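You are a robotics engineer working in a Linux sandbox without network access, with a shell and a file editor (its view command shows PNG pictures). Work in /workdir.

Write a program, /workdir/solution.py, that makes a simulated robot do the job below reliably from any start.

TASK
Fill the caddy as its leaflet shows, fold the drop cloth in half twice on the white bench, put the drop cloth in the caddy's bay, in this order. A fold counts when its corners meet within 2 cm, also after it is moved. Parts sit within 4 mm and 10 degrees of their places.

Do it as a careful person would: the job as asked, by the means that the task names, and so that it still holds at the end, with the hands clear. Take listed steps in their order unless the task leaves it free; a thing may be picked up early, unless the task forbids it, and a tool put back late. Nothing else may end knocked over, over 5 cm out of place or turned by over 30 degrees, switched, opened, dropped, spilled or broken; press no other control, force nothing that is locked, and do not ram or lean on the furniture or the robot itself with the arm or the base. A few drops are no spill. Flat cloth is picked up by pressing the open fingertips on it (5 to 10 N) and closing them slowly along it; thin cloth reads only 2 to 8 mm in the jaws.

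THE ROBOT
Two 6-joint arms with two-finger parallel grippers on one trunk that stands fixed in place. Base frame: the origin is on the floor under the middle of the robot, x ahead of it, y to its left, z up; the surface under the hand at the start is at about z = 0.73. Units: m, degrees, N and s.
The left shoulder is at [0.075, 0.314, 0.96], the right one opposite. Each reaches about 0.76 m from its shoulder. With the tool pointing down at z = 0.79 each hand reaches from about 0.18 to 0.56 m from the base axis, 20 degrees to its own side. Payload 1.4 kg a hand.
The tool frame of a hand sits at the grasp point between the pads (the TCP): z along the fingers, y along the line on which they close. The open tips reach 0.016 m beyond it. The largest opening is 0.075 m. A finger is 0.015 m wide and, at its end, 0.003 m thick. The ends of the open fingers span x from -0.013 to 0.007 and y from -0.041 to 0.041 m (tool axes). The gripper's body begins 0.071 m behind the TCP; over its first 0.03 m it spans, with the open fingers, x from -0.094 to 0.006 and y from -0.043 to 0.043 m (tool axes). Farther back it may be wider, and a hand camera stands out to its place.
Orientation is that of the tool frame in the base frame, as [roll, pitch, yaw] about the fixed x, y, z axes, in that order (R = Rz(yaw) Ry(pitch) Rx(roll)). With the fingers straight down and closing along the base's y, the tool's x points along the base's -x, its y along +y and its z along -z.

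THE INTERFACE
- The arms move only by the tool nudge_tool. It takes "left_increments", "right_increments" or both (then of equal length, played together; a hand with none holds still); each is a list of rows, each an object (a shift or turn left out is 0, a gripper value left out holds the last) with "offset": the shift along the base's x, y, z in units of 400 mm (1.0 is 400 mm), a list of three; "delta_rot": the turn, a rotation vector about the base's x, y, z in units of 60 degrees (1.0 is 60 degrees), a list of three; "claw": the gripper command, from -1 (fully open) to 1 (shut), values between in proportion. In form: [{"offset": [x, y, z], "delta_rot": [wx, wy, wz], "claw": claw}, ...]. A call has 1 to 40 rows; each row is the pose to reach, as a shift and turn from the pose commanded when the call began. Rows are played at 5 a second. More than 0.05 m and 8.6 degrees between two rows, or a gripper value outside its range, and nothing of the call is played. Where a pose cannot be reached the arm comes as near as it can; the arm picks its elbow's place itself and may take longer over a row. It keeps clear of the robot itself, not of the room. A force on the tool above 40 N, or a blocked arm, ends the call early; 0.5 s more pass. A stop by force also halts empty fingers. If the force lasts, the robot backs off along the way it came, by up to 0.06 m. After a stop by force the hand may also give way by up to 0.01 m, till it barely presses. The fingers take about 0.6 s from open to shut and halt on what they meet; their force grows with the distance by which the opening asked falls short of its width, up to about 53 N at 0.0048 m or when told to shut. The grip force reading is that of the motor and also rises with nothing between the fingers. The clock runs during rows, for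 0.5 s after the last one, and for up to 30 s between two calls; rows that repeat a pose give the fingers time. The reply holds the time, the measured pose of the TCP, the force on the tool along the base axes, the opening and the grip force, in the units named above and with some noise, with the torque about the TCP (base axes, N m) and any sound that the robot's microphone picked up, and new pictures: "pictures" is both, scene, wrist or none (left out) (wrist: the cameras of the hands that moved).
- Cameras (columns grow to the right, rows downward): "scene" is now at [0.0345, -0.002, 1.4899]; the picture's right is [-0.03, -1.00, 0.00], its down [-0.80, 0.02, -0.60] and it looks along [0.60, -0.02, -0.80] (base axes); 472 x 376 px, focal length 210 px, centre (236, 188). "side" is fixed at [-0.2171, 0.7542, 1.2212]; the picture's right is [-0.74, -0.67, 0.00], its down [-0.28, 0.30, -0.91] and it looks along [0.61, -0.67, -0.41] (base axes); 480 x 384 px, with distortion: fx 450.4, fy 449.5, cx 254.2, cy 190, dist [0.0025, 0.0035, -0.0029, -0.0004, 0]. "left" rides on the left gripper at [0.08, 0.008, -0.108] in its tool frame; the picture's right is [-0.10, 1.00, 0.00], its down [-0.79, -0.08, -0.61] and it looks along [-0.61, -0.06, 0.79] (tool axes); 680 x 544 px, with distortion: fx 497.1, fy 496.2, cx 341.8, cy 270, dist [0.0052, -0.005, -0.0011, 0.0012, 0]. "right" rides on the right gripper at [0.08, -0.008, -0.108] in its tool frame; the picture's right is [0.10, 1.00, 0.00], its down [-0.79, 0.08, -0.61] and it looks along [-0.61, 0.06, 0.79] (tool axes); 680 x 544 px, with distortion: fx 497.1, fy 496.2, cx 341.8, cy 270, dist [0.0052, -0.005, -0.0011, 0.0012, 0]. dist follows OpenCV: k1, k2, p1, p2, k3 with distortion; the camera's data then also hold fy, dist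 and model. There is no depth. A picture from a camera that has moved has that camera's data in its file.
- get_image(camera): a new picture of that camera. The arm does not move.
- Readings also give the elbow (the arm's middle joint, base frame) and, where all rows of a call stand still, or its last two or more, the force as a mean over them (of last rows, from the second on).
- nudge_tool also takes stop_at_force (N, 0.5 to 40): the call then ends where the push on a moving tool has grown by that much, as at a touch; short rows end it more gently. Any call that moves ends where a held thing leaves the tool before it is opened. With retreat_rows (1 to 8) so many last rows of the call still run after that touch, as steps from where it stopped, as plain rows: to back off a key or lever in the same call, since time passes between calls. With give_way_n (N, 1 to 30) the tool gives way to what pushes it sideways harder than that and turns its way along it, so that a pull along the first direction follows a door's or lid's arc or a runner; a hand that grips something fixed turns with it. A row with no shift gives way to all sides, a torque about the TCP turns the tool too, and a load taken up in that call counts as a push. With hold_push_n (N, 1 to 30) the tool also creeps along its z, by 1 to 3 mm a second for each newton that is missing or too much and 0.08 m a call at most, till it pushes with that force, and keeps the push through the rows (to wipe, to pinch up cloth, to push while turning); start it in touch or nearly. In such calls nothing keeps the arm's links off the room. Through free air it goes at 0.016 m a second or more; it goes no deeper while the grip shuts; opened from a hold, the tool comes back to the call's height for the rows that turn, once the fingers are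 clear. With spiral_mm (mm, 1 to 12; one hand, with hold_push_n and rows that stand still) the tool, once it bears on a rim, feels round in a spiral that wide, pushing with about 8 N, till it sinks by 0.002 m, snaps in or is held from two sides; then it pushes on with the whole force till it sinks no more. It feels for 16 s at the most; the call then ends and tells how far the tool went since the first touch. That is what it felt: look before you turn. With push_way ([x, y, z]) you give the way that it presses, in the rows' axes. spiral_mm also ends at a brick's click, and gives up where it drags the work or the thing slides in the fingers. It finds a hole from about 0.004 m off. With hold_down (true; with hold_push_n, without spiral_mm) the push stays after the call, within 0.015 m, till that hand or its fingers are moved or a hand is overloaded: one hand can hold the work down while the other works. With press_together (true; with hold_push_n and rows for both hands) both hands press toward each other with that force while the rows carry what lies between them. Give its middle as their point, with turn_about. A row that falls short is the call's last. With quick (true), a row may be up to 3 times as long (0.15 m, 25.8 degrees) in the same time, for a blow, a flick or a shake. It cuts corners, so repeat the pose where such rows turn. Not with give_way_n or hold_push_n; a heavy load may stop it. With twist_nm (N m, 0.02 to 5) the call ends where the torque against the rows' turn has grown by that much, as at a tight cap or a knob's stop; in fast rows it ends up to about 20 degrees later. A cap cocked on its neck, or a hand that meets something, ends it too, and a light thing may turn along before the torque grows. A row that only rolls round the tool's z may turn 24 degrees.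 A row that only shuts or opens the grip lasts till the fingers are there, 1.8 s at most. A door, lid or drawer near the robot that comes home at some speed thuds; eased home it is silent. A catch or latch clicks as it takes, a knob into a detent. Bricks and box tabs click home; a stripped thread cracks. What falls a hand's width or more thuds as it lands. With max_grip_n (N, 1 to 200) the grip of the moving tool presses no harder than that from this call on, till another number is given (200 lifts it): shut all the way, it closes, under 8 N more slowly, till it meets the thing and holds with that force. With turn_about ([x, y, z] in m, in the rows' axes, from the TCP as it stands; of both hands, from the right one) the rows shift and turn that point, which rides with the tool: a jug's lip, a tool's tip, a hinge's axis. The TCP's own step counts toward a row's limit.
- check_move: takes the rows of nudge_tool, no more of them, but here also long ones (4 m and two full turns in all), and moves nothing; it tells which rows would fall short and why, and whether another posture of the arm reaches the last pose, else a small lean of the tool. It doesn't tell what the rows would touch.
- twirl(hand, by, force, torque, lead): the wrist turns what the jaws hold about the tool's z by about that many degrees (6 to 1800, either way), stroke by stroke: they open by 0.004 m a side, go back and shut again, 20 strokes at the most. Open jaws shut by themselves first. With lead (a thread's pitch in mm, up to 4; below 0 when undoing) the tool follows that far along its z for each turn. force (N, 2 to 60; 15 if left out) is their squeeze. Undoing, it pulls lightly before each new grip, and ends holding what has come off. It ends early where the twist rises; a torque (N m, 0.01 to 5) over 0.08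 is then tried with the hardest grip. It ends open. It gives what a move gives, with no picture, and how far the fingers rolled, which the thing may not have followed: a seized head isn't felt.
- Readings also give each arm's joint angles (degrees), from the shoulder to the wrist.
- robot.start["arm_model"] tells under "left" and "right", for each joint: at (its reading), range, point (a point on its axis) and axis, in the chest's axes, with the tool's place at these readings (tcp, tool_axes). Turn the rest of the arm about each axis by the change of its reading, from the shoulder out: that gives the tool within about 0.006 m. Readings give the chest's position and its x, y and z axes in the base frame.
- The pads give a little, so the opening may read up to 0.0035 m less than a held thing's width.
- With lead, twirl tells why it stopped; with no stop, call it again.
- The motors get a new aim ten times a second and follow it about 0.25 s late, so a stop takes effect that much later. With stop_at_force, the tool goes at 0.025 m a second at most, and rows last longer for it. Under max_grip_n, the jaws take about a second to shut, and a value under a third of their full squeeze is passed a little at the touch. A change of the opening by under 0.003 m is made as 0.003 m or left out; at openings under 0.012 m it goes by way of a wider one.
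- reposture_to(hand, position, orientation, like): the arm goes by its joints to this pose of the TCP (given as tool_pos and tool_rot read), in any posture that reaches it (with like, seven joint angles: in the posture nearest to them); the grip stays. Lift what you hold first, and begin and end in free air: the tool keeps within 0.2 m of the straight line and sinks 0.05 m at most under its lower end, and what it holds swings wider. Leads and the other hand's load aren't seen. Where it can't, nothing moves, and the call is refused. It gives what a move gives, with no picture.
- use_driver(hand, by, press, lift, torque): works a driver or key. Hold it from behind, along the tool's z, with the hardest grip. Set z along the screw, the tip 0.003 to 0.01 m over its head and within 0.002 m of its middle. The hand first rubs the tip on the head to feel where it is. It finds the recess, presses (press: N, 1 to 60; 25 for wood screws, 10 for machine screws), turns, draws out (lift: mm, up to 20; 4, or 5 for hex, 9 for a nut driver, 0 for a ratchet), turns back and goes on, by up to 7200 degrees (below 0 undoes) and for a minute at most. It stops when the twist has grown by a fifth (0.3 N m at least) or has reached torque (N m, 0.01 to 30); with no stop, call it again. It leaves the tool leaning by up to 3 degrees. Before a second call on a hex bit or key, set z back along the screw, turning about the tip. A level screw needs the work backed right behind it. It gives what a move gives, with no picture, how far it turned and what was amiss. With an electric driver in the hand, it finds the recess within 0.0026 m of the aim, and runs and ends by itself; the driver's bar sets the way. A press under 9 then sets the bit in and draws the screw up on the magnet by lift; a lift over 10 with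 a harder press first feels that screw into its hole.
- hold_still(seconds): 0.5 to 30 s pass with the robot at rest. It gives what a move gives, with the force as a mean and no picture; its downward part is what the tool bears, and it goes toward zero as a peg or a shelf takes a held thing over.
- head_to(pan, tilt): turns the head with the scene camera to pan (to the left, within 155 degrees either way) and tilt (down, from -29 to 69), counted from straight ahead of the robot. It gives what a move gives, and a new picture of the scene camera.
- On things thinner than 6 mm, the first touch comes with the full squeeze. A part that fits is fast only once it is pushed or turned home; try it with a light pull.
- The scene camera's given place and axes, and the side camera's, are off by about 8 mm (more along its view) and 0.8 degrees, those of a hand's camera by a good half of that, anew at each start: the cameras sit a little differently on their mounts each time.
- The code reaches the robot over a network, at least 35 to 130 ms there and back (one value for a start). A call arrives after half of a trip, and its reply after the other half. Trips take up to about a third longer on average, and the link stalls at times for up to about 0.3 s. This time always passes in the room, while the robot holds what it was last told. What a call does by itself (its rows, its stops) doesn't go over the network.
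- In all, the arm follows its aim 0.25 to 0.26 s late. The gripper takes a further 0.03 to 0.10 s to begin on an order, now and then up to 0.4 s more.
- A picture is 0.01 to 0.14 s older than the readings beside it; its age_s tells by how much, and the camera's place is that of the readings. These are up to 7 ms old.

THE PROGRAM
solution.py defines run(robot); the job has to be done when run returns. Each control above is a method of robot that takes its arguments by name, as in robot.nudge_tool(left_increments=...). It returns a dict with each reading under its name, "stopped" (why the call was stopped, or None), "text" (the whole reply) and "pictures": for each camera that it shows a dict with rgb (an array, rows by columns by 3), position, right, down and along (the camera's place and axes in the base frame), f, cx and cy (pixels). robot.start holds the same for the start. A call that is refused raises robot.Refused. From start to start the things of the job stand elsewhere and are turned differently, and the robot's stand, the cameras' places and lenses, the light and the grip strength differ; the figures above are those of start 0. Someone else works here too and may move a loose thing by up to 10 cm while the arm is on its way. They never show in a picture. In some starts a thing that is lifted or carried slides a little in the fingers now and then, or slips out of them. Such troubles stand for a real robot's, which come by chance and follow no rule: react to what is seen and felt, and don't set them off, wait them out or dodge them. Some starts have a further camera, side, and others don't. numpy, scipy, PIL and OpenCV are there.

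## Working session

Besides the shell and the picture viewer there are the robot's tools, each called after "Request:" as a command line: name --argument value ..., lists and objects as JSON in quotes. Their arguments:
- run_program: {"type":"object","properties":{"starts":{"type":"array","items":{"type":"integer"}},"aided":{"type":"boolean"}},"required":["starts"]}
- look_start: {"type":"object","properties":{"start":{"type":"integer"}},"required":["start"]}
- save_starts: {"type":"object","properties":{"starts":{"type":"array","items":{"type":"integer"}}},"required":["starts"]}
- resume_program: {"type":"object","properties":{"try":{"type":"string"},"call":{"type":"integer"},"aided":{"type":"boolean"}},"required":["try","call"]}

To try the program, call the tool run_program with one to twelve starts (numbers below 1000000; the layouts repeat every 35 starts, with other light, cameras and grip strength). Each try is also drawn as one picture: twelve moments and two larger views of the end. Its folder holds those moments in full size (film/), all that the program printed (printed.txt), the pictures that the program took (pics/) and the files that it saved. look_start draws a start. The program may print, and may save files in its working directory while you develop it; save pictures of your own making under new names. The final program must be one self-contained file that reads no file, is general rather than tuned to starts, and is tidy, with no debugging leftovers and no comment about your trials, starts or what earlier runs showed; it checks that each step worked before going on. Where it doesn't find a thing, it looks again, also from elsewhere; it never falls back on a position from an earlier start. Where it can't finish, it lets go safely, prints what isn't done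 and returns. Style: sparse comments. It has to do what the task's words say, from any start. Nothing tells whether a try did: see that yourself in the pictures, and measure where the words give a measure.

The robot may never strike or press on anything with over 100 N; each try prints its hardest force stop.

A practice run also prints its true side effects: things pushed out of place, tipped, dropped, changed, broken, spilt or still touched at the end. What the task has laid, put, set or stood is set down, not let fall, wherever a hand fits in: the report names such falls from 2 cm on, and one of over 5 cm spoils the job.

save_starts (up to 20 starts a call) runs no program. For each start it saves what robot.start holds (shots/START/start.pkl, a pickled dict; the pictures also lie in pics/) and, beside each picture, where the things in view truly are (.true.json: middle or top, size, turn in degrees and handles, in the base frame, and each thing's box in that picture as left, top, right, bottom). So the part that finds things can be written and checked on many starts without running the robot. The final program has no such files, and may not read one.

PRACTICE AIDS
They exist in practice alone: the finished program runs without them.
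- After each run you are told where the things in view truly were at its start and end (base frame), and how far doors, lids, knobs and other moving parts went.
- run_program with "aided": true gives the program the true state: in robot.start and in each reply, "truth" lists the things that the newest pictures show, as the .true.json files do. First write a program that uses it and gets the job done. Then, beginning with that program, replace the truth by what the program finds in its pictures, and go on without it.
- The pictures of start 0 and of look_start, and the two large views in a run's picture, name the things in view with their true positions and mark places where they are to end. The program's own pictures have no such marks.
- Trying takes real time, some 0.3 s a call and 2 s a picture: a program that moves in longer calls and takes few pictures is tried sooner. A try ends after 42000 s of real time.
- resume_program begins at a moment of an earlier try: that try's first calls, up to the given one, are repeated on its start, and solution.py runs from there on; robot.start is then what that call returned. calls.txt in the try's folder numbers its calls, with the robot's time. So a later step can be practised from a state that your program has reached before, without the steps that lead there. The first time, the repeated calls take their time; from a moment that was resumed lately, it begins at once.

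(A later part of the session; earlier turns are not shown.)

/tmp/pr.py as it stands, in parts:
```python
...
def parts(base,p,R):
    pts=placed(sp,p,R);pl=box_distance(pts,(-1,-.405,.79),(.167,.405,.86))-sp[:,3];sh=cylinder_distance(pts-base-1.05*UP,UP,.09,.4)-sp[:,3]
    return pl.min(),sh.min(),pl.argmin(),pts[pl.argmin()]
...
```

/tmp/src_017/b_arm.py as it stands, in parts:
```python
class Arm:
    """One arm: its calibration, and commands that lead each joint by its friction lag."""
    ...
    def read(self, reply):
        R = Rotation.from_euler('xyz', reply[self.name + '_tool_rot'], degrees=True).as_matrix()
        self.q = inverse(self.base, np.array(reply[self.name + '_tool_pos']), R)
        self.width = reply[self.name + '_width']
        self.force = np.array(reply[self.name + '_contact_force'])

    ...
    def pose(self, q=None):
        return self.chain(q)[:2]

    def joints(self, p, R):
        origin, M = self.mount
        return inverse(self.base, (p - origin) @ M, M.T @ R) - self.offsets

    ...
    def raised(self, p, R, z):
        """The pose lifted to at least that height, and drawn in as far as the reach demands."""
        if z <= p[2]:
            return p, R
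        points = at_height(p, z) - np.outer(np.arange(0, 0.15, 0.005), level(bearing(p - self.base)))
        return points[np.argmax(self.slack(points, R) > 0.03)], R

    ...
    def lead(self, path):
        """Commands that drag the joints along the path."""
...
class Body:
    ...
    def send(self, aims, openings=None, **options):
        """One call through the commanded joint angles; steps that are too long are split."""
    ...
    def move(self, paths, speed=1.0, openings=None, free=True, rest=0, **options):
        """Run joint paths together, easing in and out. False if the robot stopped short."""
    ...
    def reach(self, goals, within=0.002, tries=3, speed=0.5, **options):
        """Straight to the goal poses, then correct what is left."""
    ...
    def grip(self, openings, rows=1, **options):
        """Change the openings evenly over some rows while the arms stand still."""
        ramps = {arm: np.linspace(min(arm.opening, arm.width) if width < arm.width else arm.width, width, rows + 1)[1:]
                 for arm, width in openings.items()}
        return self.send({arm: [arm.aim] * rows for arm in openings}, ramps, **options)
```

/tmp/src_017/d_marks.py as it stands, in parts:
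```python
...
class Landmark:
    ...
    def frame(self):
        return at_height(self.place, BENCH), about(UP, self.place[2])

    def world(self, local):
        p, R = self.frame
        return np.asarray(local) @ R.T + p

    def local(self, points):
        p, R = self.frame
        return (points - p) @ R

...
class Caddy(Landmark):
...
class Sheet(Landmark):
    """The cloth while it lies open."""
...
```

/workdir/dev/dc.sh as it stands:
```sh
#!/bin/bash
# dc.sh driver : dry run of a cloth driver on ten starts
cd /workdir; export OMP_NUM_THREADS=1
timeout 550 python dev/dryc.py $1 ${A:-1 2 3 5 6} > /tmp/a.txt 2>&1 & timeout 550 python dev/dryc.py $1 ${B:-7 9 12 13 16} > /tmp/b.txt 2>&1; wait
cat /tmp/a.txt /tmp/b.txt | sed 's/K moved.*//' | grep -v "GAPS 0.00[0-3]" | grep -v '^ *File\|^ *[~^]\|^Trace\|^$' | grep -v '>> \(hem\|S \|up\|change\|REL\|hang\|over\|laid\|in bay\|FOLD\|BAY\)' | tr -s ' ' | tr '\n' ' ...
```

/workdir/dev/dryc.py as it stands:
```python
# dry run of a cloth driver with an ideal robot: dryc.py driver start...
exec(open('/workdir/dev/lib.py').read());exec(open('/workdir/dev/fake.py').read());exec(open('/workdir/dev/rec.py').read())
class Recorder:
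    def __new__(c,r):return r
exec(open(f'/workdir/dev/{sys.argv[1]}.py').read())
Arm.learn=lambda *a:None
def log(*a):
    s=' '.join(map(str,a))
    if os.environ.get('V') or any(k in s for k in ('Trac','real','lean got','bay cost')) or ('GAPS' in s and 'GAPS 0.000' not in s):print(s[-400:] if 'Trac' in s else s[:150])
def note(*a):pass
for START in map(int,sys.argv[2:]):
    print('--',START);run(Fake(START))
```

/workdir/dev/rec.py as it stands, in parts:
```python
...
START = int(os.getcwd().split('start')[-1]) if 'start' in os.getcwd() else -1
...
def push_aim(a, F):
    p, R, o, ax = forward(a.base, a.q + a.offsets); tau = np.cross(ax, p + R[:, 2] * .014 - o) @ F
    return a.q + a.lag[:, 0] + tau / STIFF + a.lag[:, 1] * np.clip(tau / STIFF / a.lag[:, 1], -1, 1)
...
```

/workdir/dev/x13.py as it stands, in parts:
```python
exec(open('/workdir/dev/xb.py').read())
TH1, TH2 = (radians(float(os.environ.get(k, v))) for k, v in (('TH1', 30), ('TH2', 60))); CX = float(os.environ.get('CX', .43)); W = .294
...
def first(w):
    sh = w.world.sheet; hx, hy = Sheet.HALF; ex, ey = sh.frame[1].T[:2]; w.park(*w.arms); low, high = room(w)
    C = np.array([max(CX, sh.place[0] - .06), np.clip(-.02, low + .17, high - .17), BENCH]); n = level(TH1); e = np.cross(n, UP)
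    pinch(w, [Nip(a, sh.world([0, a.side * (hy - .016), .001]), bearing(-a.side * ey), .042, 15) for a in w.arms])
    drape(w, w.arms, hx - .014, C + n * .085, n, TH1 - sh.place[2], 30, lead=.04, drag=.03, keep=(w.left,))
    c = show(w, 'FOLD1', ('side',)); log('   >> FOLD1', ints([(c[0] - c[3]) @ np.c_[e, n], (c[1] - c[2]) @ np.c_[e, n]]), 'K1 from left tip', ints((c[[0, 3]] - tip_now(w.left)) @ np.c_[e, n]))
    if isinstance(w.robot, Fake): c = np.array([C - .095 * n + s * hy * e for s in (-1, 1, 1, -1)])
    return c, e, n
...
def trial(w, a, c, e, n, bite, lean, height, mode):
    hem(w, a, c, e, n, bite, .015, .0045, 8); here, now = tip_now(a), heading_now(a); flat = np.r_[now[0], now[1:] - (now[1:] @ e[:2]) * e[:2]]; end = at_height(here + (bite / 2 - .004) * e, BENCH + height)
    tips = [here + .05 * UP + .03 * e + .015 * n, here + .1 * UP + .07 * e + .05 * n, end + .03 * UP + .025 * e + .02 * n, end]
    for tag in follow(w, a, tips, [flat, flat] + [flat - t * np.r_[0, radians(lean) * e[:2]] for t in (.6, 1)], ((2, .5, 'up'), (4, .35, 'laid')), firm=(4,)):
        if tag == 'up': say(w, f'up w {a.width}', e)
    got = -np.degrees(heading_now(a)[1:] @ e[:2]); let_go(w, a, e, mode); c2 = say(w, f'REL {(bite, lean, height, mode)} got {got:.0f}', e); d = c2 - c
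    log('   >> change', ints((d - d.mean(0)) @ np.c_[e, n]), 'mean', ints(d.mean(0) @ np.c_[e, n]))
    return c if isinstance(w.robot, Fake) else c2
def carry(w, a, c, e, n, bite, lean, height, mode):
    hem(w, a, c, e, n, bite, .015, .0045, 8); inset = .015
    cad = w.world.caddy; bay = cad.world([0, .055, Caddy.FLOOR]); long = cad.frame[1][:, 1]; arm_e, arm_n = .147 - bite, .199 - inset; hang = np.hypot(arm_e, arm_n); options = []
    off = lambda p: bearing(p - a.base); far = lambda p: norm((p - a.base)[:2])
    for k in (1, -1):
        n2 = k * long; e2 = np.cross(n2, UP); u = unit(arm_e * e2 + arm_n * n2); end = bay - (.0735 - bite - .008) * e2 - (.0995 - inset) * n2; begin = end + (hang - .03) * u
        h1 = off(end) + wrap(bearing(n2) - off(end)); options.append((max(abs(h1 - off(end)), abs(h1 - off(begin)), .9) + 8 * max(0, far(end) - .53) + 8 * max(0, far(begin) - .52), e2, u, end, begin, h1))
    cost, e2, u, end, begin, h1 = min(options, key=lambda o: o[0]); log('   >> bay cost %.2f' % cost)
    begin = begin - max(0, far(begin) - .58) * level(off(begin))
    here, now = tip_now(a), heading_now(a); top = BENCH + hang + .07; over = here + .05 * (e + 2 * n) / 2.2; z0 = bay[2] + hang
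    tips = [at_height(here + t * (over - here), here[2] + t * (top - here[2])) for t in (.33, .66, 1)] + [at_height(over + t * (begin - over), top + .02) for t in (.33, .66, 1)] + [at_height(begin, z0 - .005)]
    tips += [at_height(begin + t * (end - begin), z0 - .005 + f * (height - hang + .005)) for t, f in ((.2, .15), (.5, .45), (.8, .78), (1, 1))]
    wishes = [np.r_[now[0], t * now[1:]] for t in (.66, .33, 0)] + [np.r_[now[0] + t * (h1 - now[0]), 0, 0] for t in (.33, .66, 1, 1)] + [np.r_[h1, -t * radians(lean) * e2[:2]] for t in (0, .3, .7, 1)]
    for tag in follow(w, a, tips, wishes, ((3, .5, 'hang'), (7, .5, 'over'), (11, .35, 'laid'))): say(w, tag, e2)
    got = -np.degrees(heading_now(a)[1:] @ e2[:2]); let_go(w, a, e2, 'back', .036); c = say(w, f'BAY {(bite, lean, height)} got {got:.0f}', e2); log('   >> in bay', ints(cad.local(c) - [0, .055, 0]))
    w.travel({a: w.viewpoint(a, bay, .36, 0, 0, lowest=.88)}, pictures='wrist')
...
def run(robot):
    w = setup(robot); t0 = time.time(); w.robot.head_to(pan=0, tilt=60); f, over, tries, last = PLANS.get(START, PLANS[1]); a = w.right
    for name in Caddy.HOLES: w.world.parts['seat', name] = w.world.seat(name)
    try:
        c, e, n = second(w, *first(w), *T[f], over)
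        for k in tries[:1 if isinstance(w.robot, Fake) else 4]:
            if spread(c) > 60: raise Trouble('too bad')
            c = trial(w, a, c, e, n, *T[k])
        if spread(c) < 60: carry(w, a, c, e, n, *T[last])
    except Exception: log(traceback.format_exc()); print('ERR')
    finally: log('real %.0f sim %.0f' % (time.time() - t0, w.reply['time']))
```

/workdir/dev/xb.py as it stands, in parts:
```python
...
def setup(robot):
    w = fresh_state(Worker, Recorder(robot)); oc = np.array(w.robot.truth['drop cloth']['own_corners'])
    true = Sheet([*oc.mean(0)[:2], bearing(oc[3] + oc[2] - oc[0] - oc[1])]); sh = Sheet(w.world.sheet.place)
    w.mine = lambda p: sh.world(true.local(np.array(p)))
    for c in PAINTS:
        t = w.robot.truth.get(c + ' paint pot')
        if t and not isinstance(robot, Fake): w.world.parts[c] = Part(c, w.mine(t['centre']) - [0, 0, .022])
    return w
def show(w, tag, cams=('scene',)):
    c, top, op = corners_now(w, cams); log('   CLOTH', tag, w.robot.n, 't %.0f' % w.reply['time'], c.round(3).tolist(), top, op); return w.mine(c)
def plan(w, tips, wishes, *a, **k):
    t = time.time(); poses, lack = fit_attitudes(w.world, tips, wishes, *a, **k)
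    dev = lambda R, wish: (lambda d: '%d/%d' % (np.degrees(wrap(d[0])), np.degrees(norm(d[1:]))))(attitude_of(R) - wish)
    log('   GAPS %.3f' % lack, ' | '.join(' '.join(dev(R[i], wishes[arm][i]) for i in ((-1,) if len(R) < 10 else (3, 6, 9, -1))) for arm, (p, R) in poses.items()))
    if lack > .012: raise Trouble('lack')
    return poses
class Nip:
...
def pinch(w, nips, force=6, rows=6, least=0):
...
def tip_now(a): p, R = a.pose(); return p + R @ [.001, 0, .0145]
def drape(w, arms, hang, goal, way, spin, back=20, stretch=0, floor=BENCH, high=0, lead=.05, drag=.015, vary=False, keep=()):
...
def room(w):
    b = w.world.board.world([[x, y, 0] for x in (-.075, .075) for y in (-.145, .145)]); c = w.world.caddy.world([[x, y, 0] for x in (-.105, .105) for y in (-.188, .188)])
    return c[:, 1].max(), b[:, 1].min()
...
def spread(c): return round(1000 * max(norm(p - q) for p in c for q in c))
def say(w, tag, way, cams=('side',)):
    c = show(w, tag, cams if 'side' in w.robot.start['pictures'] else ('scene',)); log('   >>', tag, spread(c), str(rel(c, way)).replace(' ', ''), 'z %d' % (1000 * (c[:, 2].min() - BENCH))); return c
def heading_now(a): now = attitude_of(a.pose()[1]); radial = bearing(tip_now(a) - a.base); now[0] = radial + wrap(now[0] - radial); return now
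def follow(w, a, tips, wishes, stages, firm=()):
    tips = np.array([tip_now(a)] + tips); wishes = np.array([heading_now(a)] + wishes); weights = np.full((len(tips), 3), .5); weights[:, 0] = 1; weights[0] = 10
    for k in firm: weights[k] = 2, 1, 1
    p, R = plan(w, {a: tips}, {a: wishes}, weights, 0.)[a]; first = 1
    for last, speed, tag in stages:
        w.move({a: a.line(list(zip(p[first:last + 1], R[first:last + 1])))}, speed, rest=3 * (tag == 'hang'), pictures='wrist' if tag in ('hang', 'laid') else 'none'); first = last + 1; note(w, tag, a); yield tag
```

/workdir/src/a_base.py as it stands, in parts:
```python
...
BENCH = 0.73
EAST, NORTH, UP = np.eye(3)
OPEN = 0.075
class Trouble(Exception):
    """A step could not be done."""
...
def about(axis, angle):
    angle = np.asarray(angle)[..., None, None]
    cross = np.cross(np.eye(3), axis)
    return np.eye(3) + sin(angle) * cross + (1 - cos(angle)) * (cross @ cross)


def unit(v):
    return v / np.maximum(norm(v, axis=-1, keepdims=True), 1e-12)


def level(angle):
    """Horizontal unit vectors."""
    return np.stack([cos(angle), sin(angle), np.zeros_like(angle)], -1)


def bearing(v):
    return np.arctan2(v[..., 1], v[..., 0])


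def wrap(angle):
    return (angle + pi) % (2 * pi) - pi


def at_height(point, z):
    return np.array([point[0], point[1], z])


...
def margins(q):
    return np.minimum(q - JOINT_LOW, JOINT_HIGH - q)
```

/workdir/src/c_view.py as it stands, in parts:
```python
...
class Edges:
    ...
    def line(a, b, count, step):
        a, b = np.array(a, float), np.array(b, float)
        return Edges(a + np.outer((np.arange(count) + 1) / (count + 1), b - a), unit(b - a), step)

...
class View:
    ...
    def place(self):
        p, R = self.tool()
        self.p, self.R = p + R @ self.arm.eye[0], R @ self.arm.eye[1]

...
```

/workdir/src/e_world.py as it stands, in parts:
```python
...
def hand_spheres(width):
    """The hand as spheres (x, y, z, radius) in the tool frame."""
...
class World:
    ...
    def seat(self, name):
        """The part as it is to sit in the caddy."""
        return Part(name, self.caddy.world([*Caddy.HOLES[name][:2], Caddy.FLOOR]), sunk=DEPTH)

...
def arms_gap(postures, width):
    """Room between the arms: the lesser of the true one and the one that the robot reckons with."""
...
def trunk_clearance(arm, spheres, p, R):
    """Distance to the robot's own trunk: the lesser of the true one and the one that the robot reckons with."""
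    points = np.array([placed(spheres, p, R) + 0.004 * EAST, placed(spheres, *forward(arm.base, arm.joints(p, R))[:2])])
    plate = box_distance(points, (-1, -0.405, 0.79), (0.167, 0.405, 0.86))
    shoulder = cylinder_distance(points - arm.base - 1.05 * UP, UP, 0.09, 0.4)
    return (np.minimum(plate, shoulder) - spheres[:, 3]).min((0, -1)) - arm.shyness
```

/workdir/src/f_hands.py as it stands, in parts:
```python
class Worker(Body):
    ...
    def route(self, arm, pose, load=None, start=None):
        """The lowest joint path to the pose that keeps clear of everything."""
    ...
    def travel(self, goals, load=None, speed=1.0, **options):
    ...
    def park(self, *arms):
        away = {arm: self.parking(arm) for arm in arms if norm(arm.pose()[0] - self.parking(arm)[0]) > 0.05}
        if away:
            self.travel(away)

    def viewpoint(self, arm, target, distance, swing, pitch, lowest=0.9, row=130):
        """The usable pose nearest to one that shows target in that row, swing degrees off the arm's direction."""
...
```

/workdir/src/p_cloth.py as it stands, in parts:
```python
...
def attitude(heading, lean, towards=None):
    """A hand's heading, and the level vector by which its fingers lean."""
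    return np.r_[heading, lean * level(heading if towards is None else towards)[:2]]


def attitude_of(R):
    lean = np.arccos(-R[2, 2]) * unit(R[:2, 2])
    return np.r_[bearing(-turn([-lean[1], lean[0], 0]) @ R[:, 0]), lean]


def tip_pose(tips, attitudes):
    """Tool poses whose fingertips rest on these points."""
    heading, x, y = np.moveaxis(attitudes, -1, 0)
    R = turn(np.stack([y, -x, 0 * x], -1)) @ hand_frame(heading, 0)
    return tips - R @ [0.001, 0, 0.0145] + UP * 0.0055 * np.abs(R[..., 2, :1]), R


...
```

View /tmp/s.png

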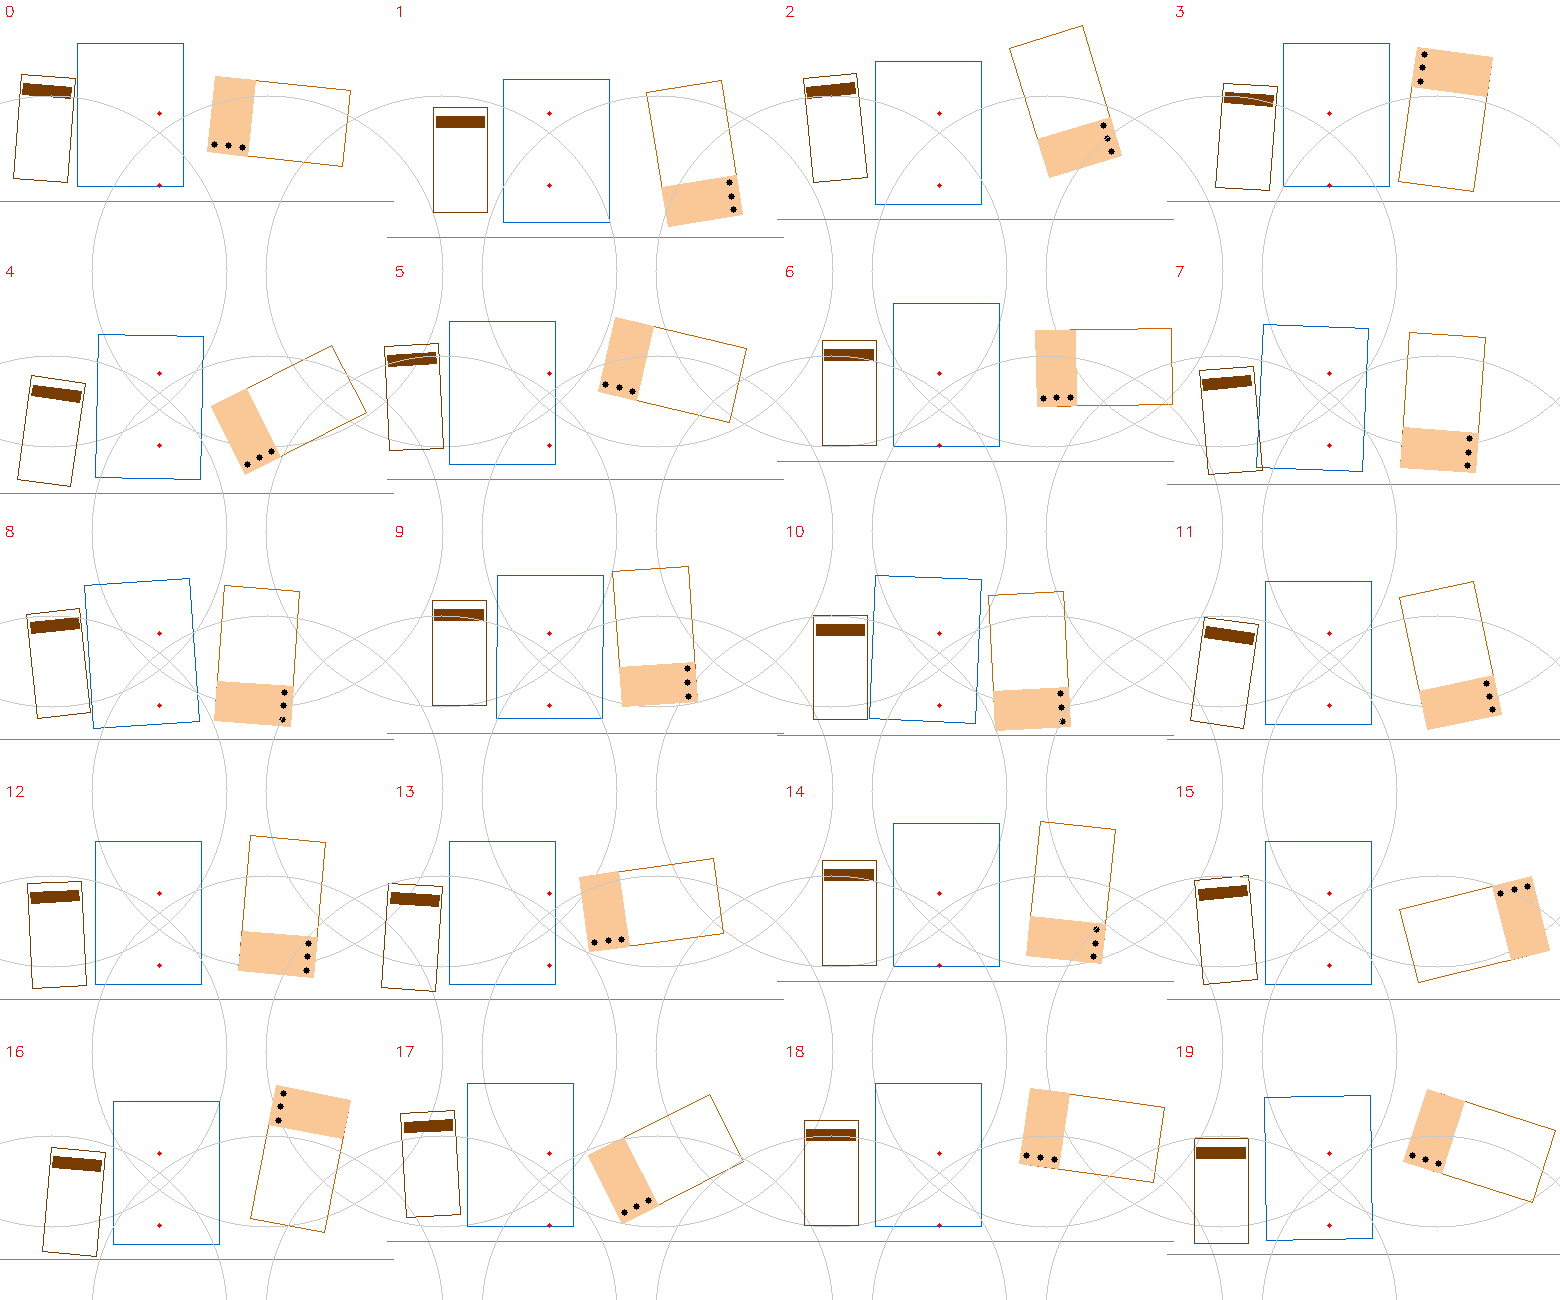

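```bash
cd /workdir; grep -E "GAPS|Trouble|line [0-9]+, in (first|second|hem|drape)|>>" runs/021_start7/log.txt | cut -c1-150 | head; echo; grep -E "GAPS|over|pressed|closing|eased" runs/021_start1/log.txt | cut -c1-160 | sed -n 9,18p
cat > dev/x14.py <<'E'
exec(open('/workdir/dev/xb.py').read())
TH1, TH2 = (radians(float(os.environ.get(k, v))) for k, v in (('TH1', 30), ('TH2', 92))); CX = float(os.environ.get('CX', .43)); KX = float(os.environ.get('KX', .305)); W = .294
ints = lambda a: str((1000 * np.asarray(a)).round().astype(int).tolist()).replace(' ', '')
fake = lambda w: isinstance(w.robot, Fake)
def near(a, point, heading): radial = bearing(point - a.base); return radial + wrap(heading - radial)
def sidle(w, a, pose, **k):
    other, = set(w.arms) - {a}; best = -1, None
    for back in (0, .06, .12, .18):
        try:
            via = pose[0] - back * level(bearing(pose[0] - a.base)) + .3 * back * UP, pose[1]
            if trunk_clearance(a, hand_spheres(OPEN), *via) < .012: via = pose[0] + back * (a.side * NORTH + .3 * UP), pose[1]
            path = w.route(a, via); path = np.vstack([path, a.line([pose], path[-1])])
        except Trouble: continue
        best = max(best, (arms_gap({a: path, other: other.q}, .05).min(), path), key=lambda o: o[0])
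        if best[0] > .018: break
    log('   GAPS sidle %.3f back %.2f' % (best[0], back))
    if best[0] < .008: raise Trouble('no way')
    w.move({a: best[1]}, **k)
def first(w):
    sh = w.world.sheet; hx, hy = Sheet.HALF; ex, ey = sh.frame[1].T[:2]; w.park(*w.arms); low, high = room(w)
    C = np.array([max(CX, sh.place[0] - .06), np.clip(-.02, low + .17, high - .17), BENCH]); n = level(TH1); e = np.cross(n, UP)
    pinch(w, [Nip(a, sh.world([0, a.side * (hy - .016), .001]), bearing(-a.side * ey), .042, 15) for a in w.arms])
    drape(w, w.arms, hx - .014, C + n * .085, n, TH1 - sh.place[2], 30, lead=.04, drag=.03, keep=(w.left,))
    c = show(w, 'FOLD1', ('side',)); log('   >> FOLD1', ints([(c[0] - c[3]) @ np.c_[e, n], (c[1] - c[2]) @ np.c_[e, n]]), 'K1 from left tip', ints((c[[0, 3]] - tip_now(w.left)) @ np.c_[e, n]))
    if fake(w): c = np.array([C - .095 * n + s * hy * e for s in (-1, 1, 1, -1)])
    return c, e, n
def hem(w, a, edge, inward, heading, bite, h, force, holder=None):
    opening = bite + .008; mid = at_height(edge + (opening / 2 - .008) * inward, BENCH)
    tips = {a: np.array([mid + .02 * UP, mid])}; wishes = {a: [attitude(near(a, mid, heading), radians(8))] * 2}
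    if holder: tips[holder] = np.array([tip_now(holder)] * 2); wishes[holder] = [heading_now(holder)] * 2
    poses = plan(w, tips, wishes, [1.5, .5, .5], opening, {a: 0}); base = attitude_of(poses[a][1][1]); y = poses[a][1][1][:, 1]; d = unit(y * [1, 1, 0] * np.sign(y @ inward)); inner = mid + opening / 2 * d
    def at(width, dz=0):
        t = np.arcsin(h / max(width, .025))
        return tip_pose(inner + width / 2 * (-d * cos(t) + UP * sin(t)) + (dz + .0027 * sin(t)) * UP, base + np.r_[0, t * d[:2]])
    if holder: w.move({holder: holder.line([(poses[holder][0][1], poses[holder][1][1])])}, .5)
    if norm(a.pose()[0] - at(opening, .03)[0]) > .08: sidle(w, a, at(opening, .04), openings={a: opening})
    w.reach({a: at(opening, .018)}, tries=1, openings={a: opening}); w.reach({a: at(opening, .01)}, .0012, speed=.25, tries=2, pictures='wrist'); note(w, 'over', a)
    w.move({a: a.line([at(opening, -.004)])}, .15, free=False); goal = push_aim(a, -force * UP); w.send({a: list(np.linspace(a.aim, goal, 3)[1:])}, max_grip_n=200); note(w, 'pressed', a); before = tip_now(a) + a.width / 2 * d; slope = a.pose()[1][2, 1] * np.sign(y @ inward) * opening
    goal = push_aim(a, -force * UP + .6 * force * d); widths = np.linspace(opening, 0, 9)[1:]; dq = np.array([a.joints(*at(x)) for x in widths]) - a.joints(*at(opening))
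    turning = (np.arange(6) > 2) & (np.abs(dq[-1]) > .03); goal = np.where(turning, a.q + a.lag[:, 0] + a.lag[:, 1] * np.sign(dq[-1]) + (goal - a.q - a.lag[:, 0]) / 2, goal)
    w.send({a: list(goal + dq)}, {a: widths}, pictures='wrist'); note(w, 'closing', a)
    w.send({a: list(np.linspace(a.aim, a.q + a.lag[:, 0], 3))}, {a: 0}); note(w, 'eased', a)
    c = show(w, 'hem', ('side',)); log('   >> hem', a.name, (bite, h, force), 'w', a.width, 'slope', ints(slope), 'slid', ints((tip_now(a) + a.width / 2 * d - before) @ d), ints((c - tip_now(a)) @ np.c_[d, np.cross(UP, d), UP]))
    return c
def let_go(w, a, e, wide=.045):
    p, R = a.pose(); out = R[:, 1] * np.sign(-R[:, 1] @ e); p = p + out * (wide - a.width) / 2
    w.send({a: a.lead(np.linspace(a.q, a.joints(p, R), 4)[1:])}, {a: np.linspace(a.width, wide, 4)[1:]}, pictures='wrist')
    w.move({a: a.line([(p - .045 * R[:, 2], R)])}, .3, pictures='wrist')
def second(w, c, e, n, bite, h, force, lean, height):
    a, b = w.right, w.left; inset = .015; over = .012; K = c[[0, 3]].mean(0); hem(w, a, K + inset * n, e, bearing(n), bite, h, force, holder=b)
    low, high = room(w); n2 = level(TH2); e2 = np.cross(n2, UP); spin = TH2 - TH1
    K = np.array([KX, np.clip(.02, low + .12, high - .215), BENCH])
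    tips = {h: tip_now(h) for h in (a, b)}; span = (tips[b] - tips[a]) @ n; hang = {a: W - bite + .004, b: W - .044}; ways, wishes = {}, {}
    for h, s in ((a, 0), (b, 1)):
        L = hang[h]; at = lambda x, z: K + x * e2 + (inset + s * span) * n2 + z * UP; rest = L - W / 2 - over; end = bite if h is a else .028
        top = at(-.015, L + .03); mid = (tips[a] + tips[b]) / 2; off = (tips[h] - mid) @ n * n; goal = K - .015 * e2 + (inset + span / 2) * n2
        keys = [tips[h]] + [at_height(mid + t * (goal - mid) + about(UP, spin * t) @ (off + (1 - t) * (tips[h] - mid) @ e * e), BENCH + f * (L + .03)) + k * e for t, f, k in ((.1, .2, .02), (.35, .55, .04), (.7, .85, .02))] + [top, at(-.015, L + .01)]
        keys += [at(.065, L - .03), at(.11, L - .09), at(W / 2 + over + .015, rest + .006)]
        z = height if h is a else .012; R = W / 2 + over + .015 - end
        keys += [at(end + R * (1 - t), z + (rest + .006 - z) * (1 - t ** 1.5)) for t in (.25, .5, .75, 1)]
        now = heading_now(h); ways[h] = np.array(keys); base = np.r_[(about(UP, spin) @ (.25 * n * (1 if h is a else -1)))[:2]]
        wishes[h] = np.array([np.r_[now[0] + spin * t, (1 - t) * now[1:] + t * base - u * radians(lean if h is a else 15) * e2[:2]] for t, u in zip((0, .1, .35, .7, 1, 1, 1, 1, 1, 1, 1, 1, 1), (0,) * 9 + (.2, .5, .8, 1))])
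    weights = np.full((13, 3), .4); weights[:, 0] = .8; weights[0] = 10; weights[-1] = 2, 1, 1; poses = plan(w, ways, wishes, weights, 0.); start = 1; shift = 0
    for last, speed in ((5, .5), (9, .35), (11, .35), (13, .3)):
        w.move({h: h.line([(p[i] + shift * (1, .7)[i == 11], R[i]) for i in range(start, last)]) for h, (p, R) in poses.items()}, speed, rest=2 * (last == 5), pictures='both' if last == 11 else 'none'); note(w, 'S %d' % last); start = last
        if last != 9: c = show(w, 'S', ('side',)); log('   >> S', last, ints((c - K) @ np.c_[e2, n2, UP]), 'w', a.width, b.width)
        if last == 11 and not fake(w): shift = np.clip((c[1] + c[2]) / 2 - K, -.04, .04) * [1, 1, 0]
    w.grip({b: .024}, 2); p, R = b.pose(); w.move({b: b.line([(p - .02 * R[:, 2] + .01 * n2, R), b.raised(p + .02 * n2, R, p[2] + .07)])}, .4)
    let_go(w, a, e2); c = say(w, f'FOLD2 {(lean, height)}', e2)
    return (np.array([K] * 4) if fake(w) else c), e2, n2
def take(w, c, e, n, bite, height, pull, depth, opening, lean):
    a, b = w.right, w.left; K = at_height(c.mean(0), BENCH); u = unit(cos(.5) * n + sin(.5) * e); B = K + .145 * e; w.park(a)
    inset = next((x for x in np.arange(.02, .065, .005) if norm((B + x * n - (bite / 2) * e - b.base)[:2]) < .478), .065)
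    c1 = hem(w, b, B + inset * n, -e, bearing(-n), bite, .005, 6); P = tip_now(b); L = (P - K) @ e
    top = P + height * UP + .3 * height * n - pull * height * e; E = top - .9 * inset * n; sag = (1 - np.sqrt(max(0, 1 - ((height - .012) / L) ** 2))) * L
    K2 = K + max(0, sag - pull * height) * e; along = unit((E - K2) * [1, 1, 0]); across = np.cross(UP, along); lift = opening / 2 * (sin(radians(lean)) * UP + cos(radians(lean)) * n) + .006 * UP
    end = K2 + depth * (.95 * along + across) + lift; entry = K2 + ((E - K2) @ along - .012) * along + depth * across + lift
    tips = {a: np.array([entry - .075 * u + .03 * UP, entry - .05 * u + .004 * UP, entry, end]), b: np.array([P, top, top, top])}; now = heading_now(b)
    wishes = {a: [attitude(near(a, K, bearing(e) - .2), radians(lean), bearing(u))] * 4, b: [now] + [np.r_[now[0], -.6 * n[:2] - .3 * e[:2]]] * 3}
    weights = np.array([[[1, 1, 1], [1.5, 2, 2], [2, 3, 3], [2, 3, 3]], [[10] * 3] + [[1, .4, .4]] * 3]); poses = plan(w, tips, wishes, weights, opening); at = lambda h, i: (poses[h][0][i], poses[h][1][i])
    w.move({b: b.line([at(b, 1)])}, .35); c2 = show(w, 'lifted', ('side',)); log('   >> lifted', (bite, height, pull), 'inset', ints(inset), 'w', b.width, ints((c2 - K2) @ np.c_[e, n, UP]))
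    sidle(w, a, at(a, 0), openings={a: opening}); w.reach({a: at(a, 1)}, .003, tries=2, pictures='both')
    w.move({a: a.line([at(a, 2)])}, .3, pictures='wrist'); note(w, 'entered', a); w.move({a: a.line([at(a, 3)])}, .2, pictures='wrist'); note(w, 'traced', a)
    c2 = show(w, 'traced', ('side',)); R = a.pose()[1]; log('   >> traced', (depth, opening), 'lean %.0f' % np.degrees(np.arccos(-R[2, 2])), ints((c2 - tip_now(a)) @ R))
    w.grip({a: 0}, 4, pictures='wrist'); w.grip({b: .03}, 2); p, R = b.pose(); w.move({b: b.line([(p - .03 * R[:, 2] + .02 * UP + .02 * n, R)])}, .5); w.park(b)
    c2 = show(w, 'held', ('side',)); log('   >> HELD', spread(c2), 'w', a.width, ints((c2 - tip_now(a)) @ a.pose()[1]))
    if a.width < .0015: raise Trouble('empty')
def lay(w, K, e, n, floor, lean, depth, tag):
    a = w.right; u = unit(.199 * n + .147 * e); flip = np.cross(e, n)[2]; hang = .247 - 1.3 * depth; end = at_height(K + 1.3 * depth * u, floor + .011); begin = end + (hang - .03) * u
    h1 = near(a, end, bearing(u) - flip * pi / 2); here, now = tip_now(a), heading_now(a); top = BENCH + hang + (.03 if floor == BENCH else .09); over = here + .1 * unit(np.r_[now[1:], 0]); z0 = floor + hang
    tips = [at_height(here + t * (over - here), here[2] + t * (top - here[2])) for t in (.33, .66, 1)] + [at_height(over + t * (begin - over), top) for t in (.33, .66, 1)] + [at_height(begin, z0 - .005)]
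    tips += [at_height(begin + t * (end - begin), z0 - .005 + f * (end[2] - z0 + .005)) for t, f in ((.2, .15), (.5, .45), (.8, .78), (1, 1))]
    wishes = [np.r_[now[0], t * now[1:]] for t in (.85, .7, .5)] + [np.r_[now[0] + t * (h1 - now[0]), .5 * (1 - t) * now[1:] + .4 * t * u[:2]] for t in (.33, .66, 1, 1)] + [np.r_[h1, (.4 + t * (radians(lean) - .4)) * u[:2]] for t in (0, .3, .7, 1)]
    for step in follow(w, a, tips, wishes, ((3, .5, 'hang'), (7, .5, 'over'), (11, .35, 'laid'))):
        if step != 'over': say(w, step, e)
    got = np.degrees(heading_now(a)[1:] @ u[:2]); w.grip({a: .016}, 2); p, R = a.pose(); w.move({a: a.line([(p - .045 * R[:, 2], R)])}, .3, pictures='wrist')
    return say(w, f'{tag} lean {lean} got {got:.0f}', e)
def stow(w, lean, depth):
    a = w.right; cad = w.world.caddy; ex, ey = cad.frame[1].T[:2]; bay = cad.world([0, .055, 0]); off = lambda p: bearing(p - a.base); far = lambda p: norm((p - a.base)[:2]); options = []
    for e in (ex, -ex):
        for n in (ey, -ey):
            K = bay - .062 * e - .088 * n; u = unit(.199 * n + .147 * e); h = bearing(u) - np.cross(e, n)[2] * pi / 2; begin = K + .217 * u; out = u @ level(off(K))
            options.append((max(abs(wrap(h - off(K))), abs(wrap(h - off(begin))), 1.3) - .7 * out + 8 * max(0, far(K) - .5) + 8 * max(0, far(begin) - .66) + .3 * (n @ ey > 0), K, e, n))
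    cost, K, e, n = min(options, key=lambda o: o[0]); log('   >> bay cost %.2f' % cost, 'flip', np.cross(e, n)[2].round())
    c = lay(w, K, e, n, BENCH + Caddy.FLOOR, lean, depth, 'BAY'); log('   >> in bay', ints(cad.local(c) - [0, .055, 0]))
    w.travel({a: w.viewpoint(a, bay, .36, 0, 0, lowest=.88)}, pictures='wrist')
F = [(.042, .003, 5, 25, .022), (.052, .003, 5, 25, .022), (.042, .004, 4, 25, .016), (.052, .004, 4, 25, .03), (.034, .003, 5, 25, .018)]
T = [(.035, .065, .3, .02, .028, 55), (.06, .05, .3, .02, .028, 55), (.035, .085, .45, .026, .034, 55), (.045, .05, .2, .026, .024, 58), (.06, .062, .5, .022, .036, 50)]
PLANS = {s: (k % 5, [((k + j * 2 + k // 5) % 5, (45, 25, 52, 10)[(k + j) % 4]) for j in range(3)]) for k, s in enumerate((1, 2, 3, 5, 7, 8, 12, 13, 15, 16))}
def run(robot):
    w = setup(robot); t0 = time.time(); w.robot.head_to(pan=0, tilt=60); f, tries = PLANS.get(START, PLANS[1])
    for name in Caddy.HOLES: w.world.parts['seat', name] = w.world.seat(name)
    try:
        c, e, n = second(w, *first(w), *F[f]); home = at_height(c.mean(0), BENCH)
        for j, (k, lean) in enumerate(tries):
            if spread(c) > 55: raise Trouble('too bad')
            if fake(w) and j == 1: continue
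            take(w, c, e, n, *T[k])
            if j == 2: stow(w, 45, T[k][3]); break
            c2 = lay(w, home, e, n, BENCH, lean, T[k][3], 'REL'); d = c2 - c; log('   >> change', ints((d - d.mean(0)) @ np.c_[e, n]), 'mean', ints((c2.mean(0) - home) @ np.c_[e, n]))
            if not fake(w): c = c2
    except Exception: log(traceback.format_exc()); print('ERR')
    finally: log('real %.0f sim %.0f' % (time.time() - t0, w.reply['time']))
E
sed -i "s/|BAY\\\\)'/|BAY\\\\|lifted\\\\|traced\\\\|HELD\\\\)'/" dev/dc.sh; time A="1 2 3 5 7" B="8 12 13 15 16" dev/dc.sh x14
```

```text
   GAPS 0.000 2/15 | 0/0
   GAPS 0.000 0/0 0/1 0/3 3/8 | 0/1 0/2 3/7 9/33
   >> FOLD1 [[-1,-3],[-1,-5]] K1 from left tip [[-14,-182],[-13,-179]]
   GAPS 0.000 0/0 | 0/0
   >> hem (0.042, 0.015, 0.003, 7) w 0.0 [[-177,-125,-61],[120,-121,-61],[121,-115,-62],[-176,-122,-63]]
   GAPS 0.047 7/20 11/13 6/24 1/11 | 12/14 10/13 9/16 -6/22
  File "solution.py", line 1965, in second
<run_path>.Trouble: lack

   GAPS 0.000 0/0 | 0/0
26 over right p [0.295  0.0419 0.7545] pitch 8.8 F [ 4.1  6.  -2.7] w 0.0502 g 0.0 stop None
28 pressed right p [0.295  0.0416 0.7456] pitch 9.1 F [1.2 0.6 8.3] w 0.0499 g 0.0 stop None
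29 closing right p [0.2963 0.0339 0.747 ] pitch 12.6 F [-1.  -2.   9.9] w 0.0077 g 27.1 stop None
30 eased right p [0.298  0.0347 0.7516] pitch 13.0 F [0.6 0.  2.8] w 0.0067 g 22.1 stop None
   GAPS 0.001 0/0 0/0 0/0 0/0 | 0/14 1/17 -3/19 -1/6
   GAPS 0.000 0/0
48 over right p [ 0.3575 -0.005   0.7544] pitch 9.4 F [-0.2  0.   1.3] w 0.0502 g 0.1 stop None
50 pressed right p [ 0.3551 -0.0032  0.7461] pitch 9.4 F [ 3.1  2.6 11.3] w 0.0502 g 0.0 stop None
51 closing right p [ 0.3646 -0.0087  0.7462] pitch 17.9 F [ 0.1  0.5 11.8] w 0.0045 g 55.4 stop None

-- 1; GAPS sidle 0.004 back 0.18;Trouble: no way;ERR;real 4 sim 38;
-- 2; GAPS sidle 0.021 back 0.00; GAPS sidle 0.374 back 0.00; GAPS sidle 0.067 back 0.00; GAPS sidle 0.387 back 0.00; GAPS sidle 0.062 back 0.00; >> bay cost 1.54 flip 1.0;real 12 sim 199;
-- 3; GAPS sidle 0.011 back 0.18; GAPS sidle 0.387 back 0.00; GAPS 0.004 9/15 | 0/0; GAPS sidle 0.120 back 0.06; GAPS sidle 0.357 back 0.00; GAPS sidle 0.092 back 0.00; >> bay cost 1.76 flip -1.0;real 9 sim 206;
-- 5; GAPS sidle 0.032 back 0.00; GAPS sidle 0.409 back 0.00; GAPS sidle 0.055 back 0.00; GAPS sidle 0.415 back 0.00; GAPS sidle 0.067 back 0.00; >> bay cost 1.01 flip 1.0;real 9 sim 199;
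-- 7; GAPS sidle 0.021 back 0.06; GAPS sidle 0.361 back 0.00; GAPS sidle 0.059 back 0.00; GAPS sidle 0.363 back 0.00; GAPS sidle 0.054 back 0.00; >> bay cost 1.92 flip 1.0;ent call last):; return self.checked(np.vstack(path)); raise Trouble(f'the {self.name} hand cannot reach');Trouble: the right hand cannot reach;ERR;real 8 sim 194;
-- 8; GAPS sidle 0.020 back 0.06; GAPS sidle 0.375 back 0.00; GAPS 0.006 1/11 | 0/5; GAPS sidle 0.062 back 0.00; GAPS sidle 0.384 back 0.00; GAPS sidle 0.065 back 0.00; >> bay cost 1.98 flip 1.0;ent call last):; return self.checked(np.vstack(path)); raise Trouble(f'the {self.name} hand cannot reach');Trouble: the right hand cannot reach;ERR;real 5 sim 193;
-- 12; GAPS sidle 0.026 back 0.00; GAPS sidle 0.388 back 0.00; GAPS sidle 0.072 back 0.00; GAPS sidle 0.365 back 0.00; GAPS sidle 0.068 back 0.00; >> bay cost 2.16 flip 1.0;real 7 sim 200;
-- 13; GAPS sidle 0.005 back 0.18;Trouble: no way;ERR;real 3 sim 38;
-- 15; GAPS sidle 0.029 back 0.00; GAPS sidle 0.376 back 0.00; GAPS 0.009 2/23 | 0/0; GAPS sidle 0.066 back 0.00; GAPS sidle 0.373 back 0.00; GAPS sidle 0.056 back 0.00; >> bay cost 0.80 flip -1.0;real 10 sim 204;
-- 16; GAPS sidle -0.007 back 0.18;Trouble: no way;ERR;real 8 sim 37;
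real	0m42.897s
user	1m15.603s
sys	0m0.361s
```

```bash
cd /workdir; cat > /tmp/d1.py <<'E'
import sys
src=open('/workdir/dev/x14.py').read()
src=src.replace("        if best[0] > .018: break","        g=arms_gap({a: path, other: other.q}, .05); print('gap',back,(1000*g[::max(1,len(g)//14)]).round(),g[-1].round(3),a.pose(path[g.argmin()])[0],'other',other.pose()[0],np.degrees(attitude_of(other.pose()[1])).round(), 'mine',np.degrees(attitude_of(a.pose(path[g.argmin()])[1])).round())\n        if best[0] > .018: break")
open('/workdir/dev/xt.py','w').write(src)
E
python /tmp/d1.py; OMP_NUM_THREADS=1 python dev/dryc.py xt 1 16 2>&1 | grep "gap\|--" | head -20; cat > /tmp/d2.py <<'E'
src=open('/workdir/dev/x14.py').read()
src+='''
_l=Arm.checked
def ck(s,path):
    if (margins(path[1:]) + [0, 0, 0.2, 0, 0, 0]).min() < -0.07 and ON: print(np.degrees(path[::max(1,len(path)//14)]).round())
    return _l(s,path)
Arm.checked=ck;ON=0
_s=stow
def stow(*a):
    global ON;ON=1;_s(*a)
'''
open('/workdir/dev/xt.py','w').write(src)
E
python /tmp/d2.py; OMP_NUM_THREADS=1 python dev/dryc.py xt 7 2>&1 | tail -28
```

```text
-- 1
gap 0 [ 73.  58.  38.  19.   3.  -7. -31. -49. -43. -38. -20. -12.   7.  13.   4.] 0.004 [ 0.4403 -0.0141  0.8041] other [0.4387 0.1474 0.7537] [-65. -17.   6.] mine [77. -2.  7.]
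gap 0.06 [ 73.  59.  40.  24.  12.   1. -19. -28. -22. -18.  -9.   5.  22.  27.  28.  11.] 0.004 [ 0.4342 -0.0309  0.8191] other [0.4387 0.1474 0.7537] [-65. -17.   6.] mine [80. -2.  7.]
gap 0.12 [73. 57. 39. 27. 16. -2. -2.  2. 10. 28. 48. 60. 73. 37.  6.] 0.004 [ 0.4316 -0.0461  0.837 ] other [0.4387 0.1474 0.7537] [-65. -17.   6.] mine [84. -3.  8.]
gap 0.18 [ 73.  68.  62.  59.  58.  57.  58.  58.  65.  78.  95. 112. 132. 106.  62.  27.] 0.004 [0.2941 0.0528 0.787 ] other [0.4387 0.1474 0.7537] [-65. -17.   6.] mine [30. 10.  2.]
-- 16
gap 0 [ 43.  31.  13.  -3. -15. -35. -54. -63. -61. -50. -29. -19.  -5.  -4.  -7.] -0.007 [ 0.421  -0.0079  0.8073] other [0.4396 0.1415 0.7554] [-51.  -8.  21.] mine [75.  3.  6.]
gap 0.06 [ 43.  32.  18.   5.  -5. -18. -34. -45. -42. -44. -27. -18.   1.  21.   9.] -0.007 [ 0.3901 -0.026   0.8187] other [0.4396 0.1415 0.7554] [-51.  -8.  21.] mine [65.  6.  6.]
gap 0.12 [ 43.  34.  21.  10.   1.  -4.  -6. -11.  -6.  -0.  13.  26.  45.  46.  20.  -7.] -0.007 [ 0.4214 -0.0677  0.838 ] other [0.4396 0.1415 0.7554] [-51.  -8.  21.] mine [75.  4.  8.]
gap 0.18 [ 43.  37.  28.  21.  17.  18.  23.  33.  42.  56.  72.  90. 104.  62.  28.  -0.] -0.007 [0.2908 0.0557 0.7873] other [0.4396 0.1415 0.7554] [-51.  -8.  21.] mine [31. 14.  4.]
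   GAPS sidle 0.361 back 0.00
   GAPS 0.001 -10/17 | 0/0
   GAPS sidle 0.059 back 0.00
   GAPS 0.001 -1/2 -4/5 -1/2 0/1
   GAPS sidle 0.363 back 0.00
   GAPS 0.001 -2/11 | 0/0
   GAPS sidle 0.054 back 0.00
   >> bay cost 1.92 flip 1.0
   GAPS 0.001 1/4 6/31 7/19 13/34
[[ -7.  77. -57.  80.   9. -73.]
 [ -7.  77. -60.  82.   9. -73.]
 [ -7.  78. -63.  85.   9. -73.]
 [ -7.  80. -69.  89.   9. -73.]
 [ -7.  86. -82.  97.   9. -73.]
 [ -8.  87. -87. 100.   9. -74.]]
ine 132, in stow
  File "<string>", line 105, in stow
  File "<string>", line 96, in lay
  File "/workdir/src/b_arm.py", line 84, in line
    return self.checked(np.vstack(path))
           ~~~~~~~~~~~~^^^^^^^^^^^^^^^^^
  File "<string>", line 128, in ck
  File "/workdir/src/b_arm.py", line 93, in checked
    raise Trouble(f'the {self.name} hand cannot reach')
Trouble: the right hand cannot reach

ERR
real 9 sim 194
```

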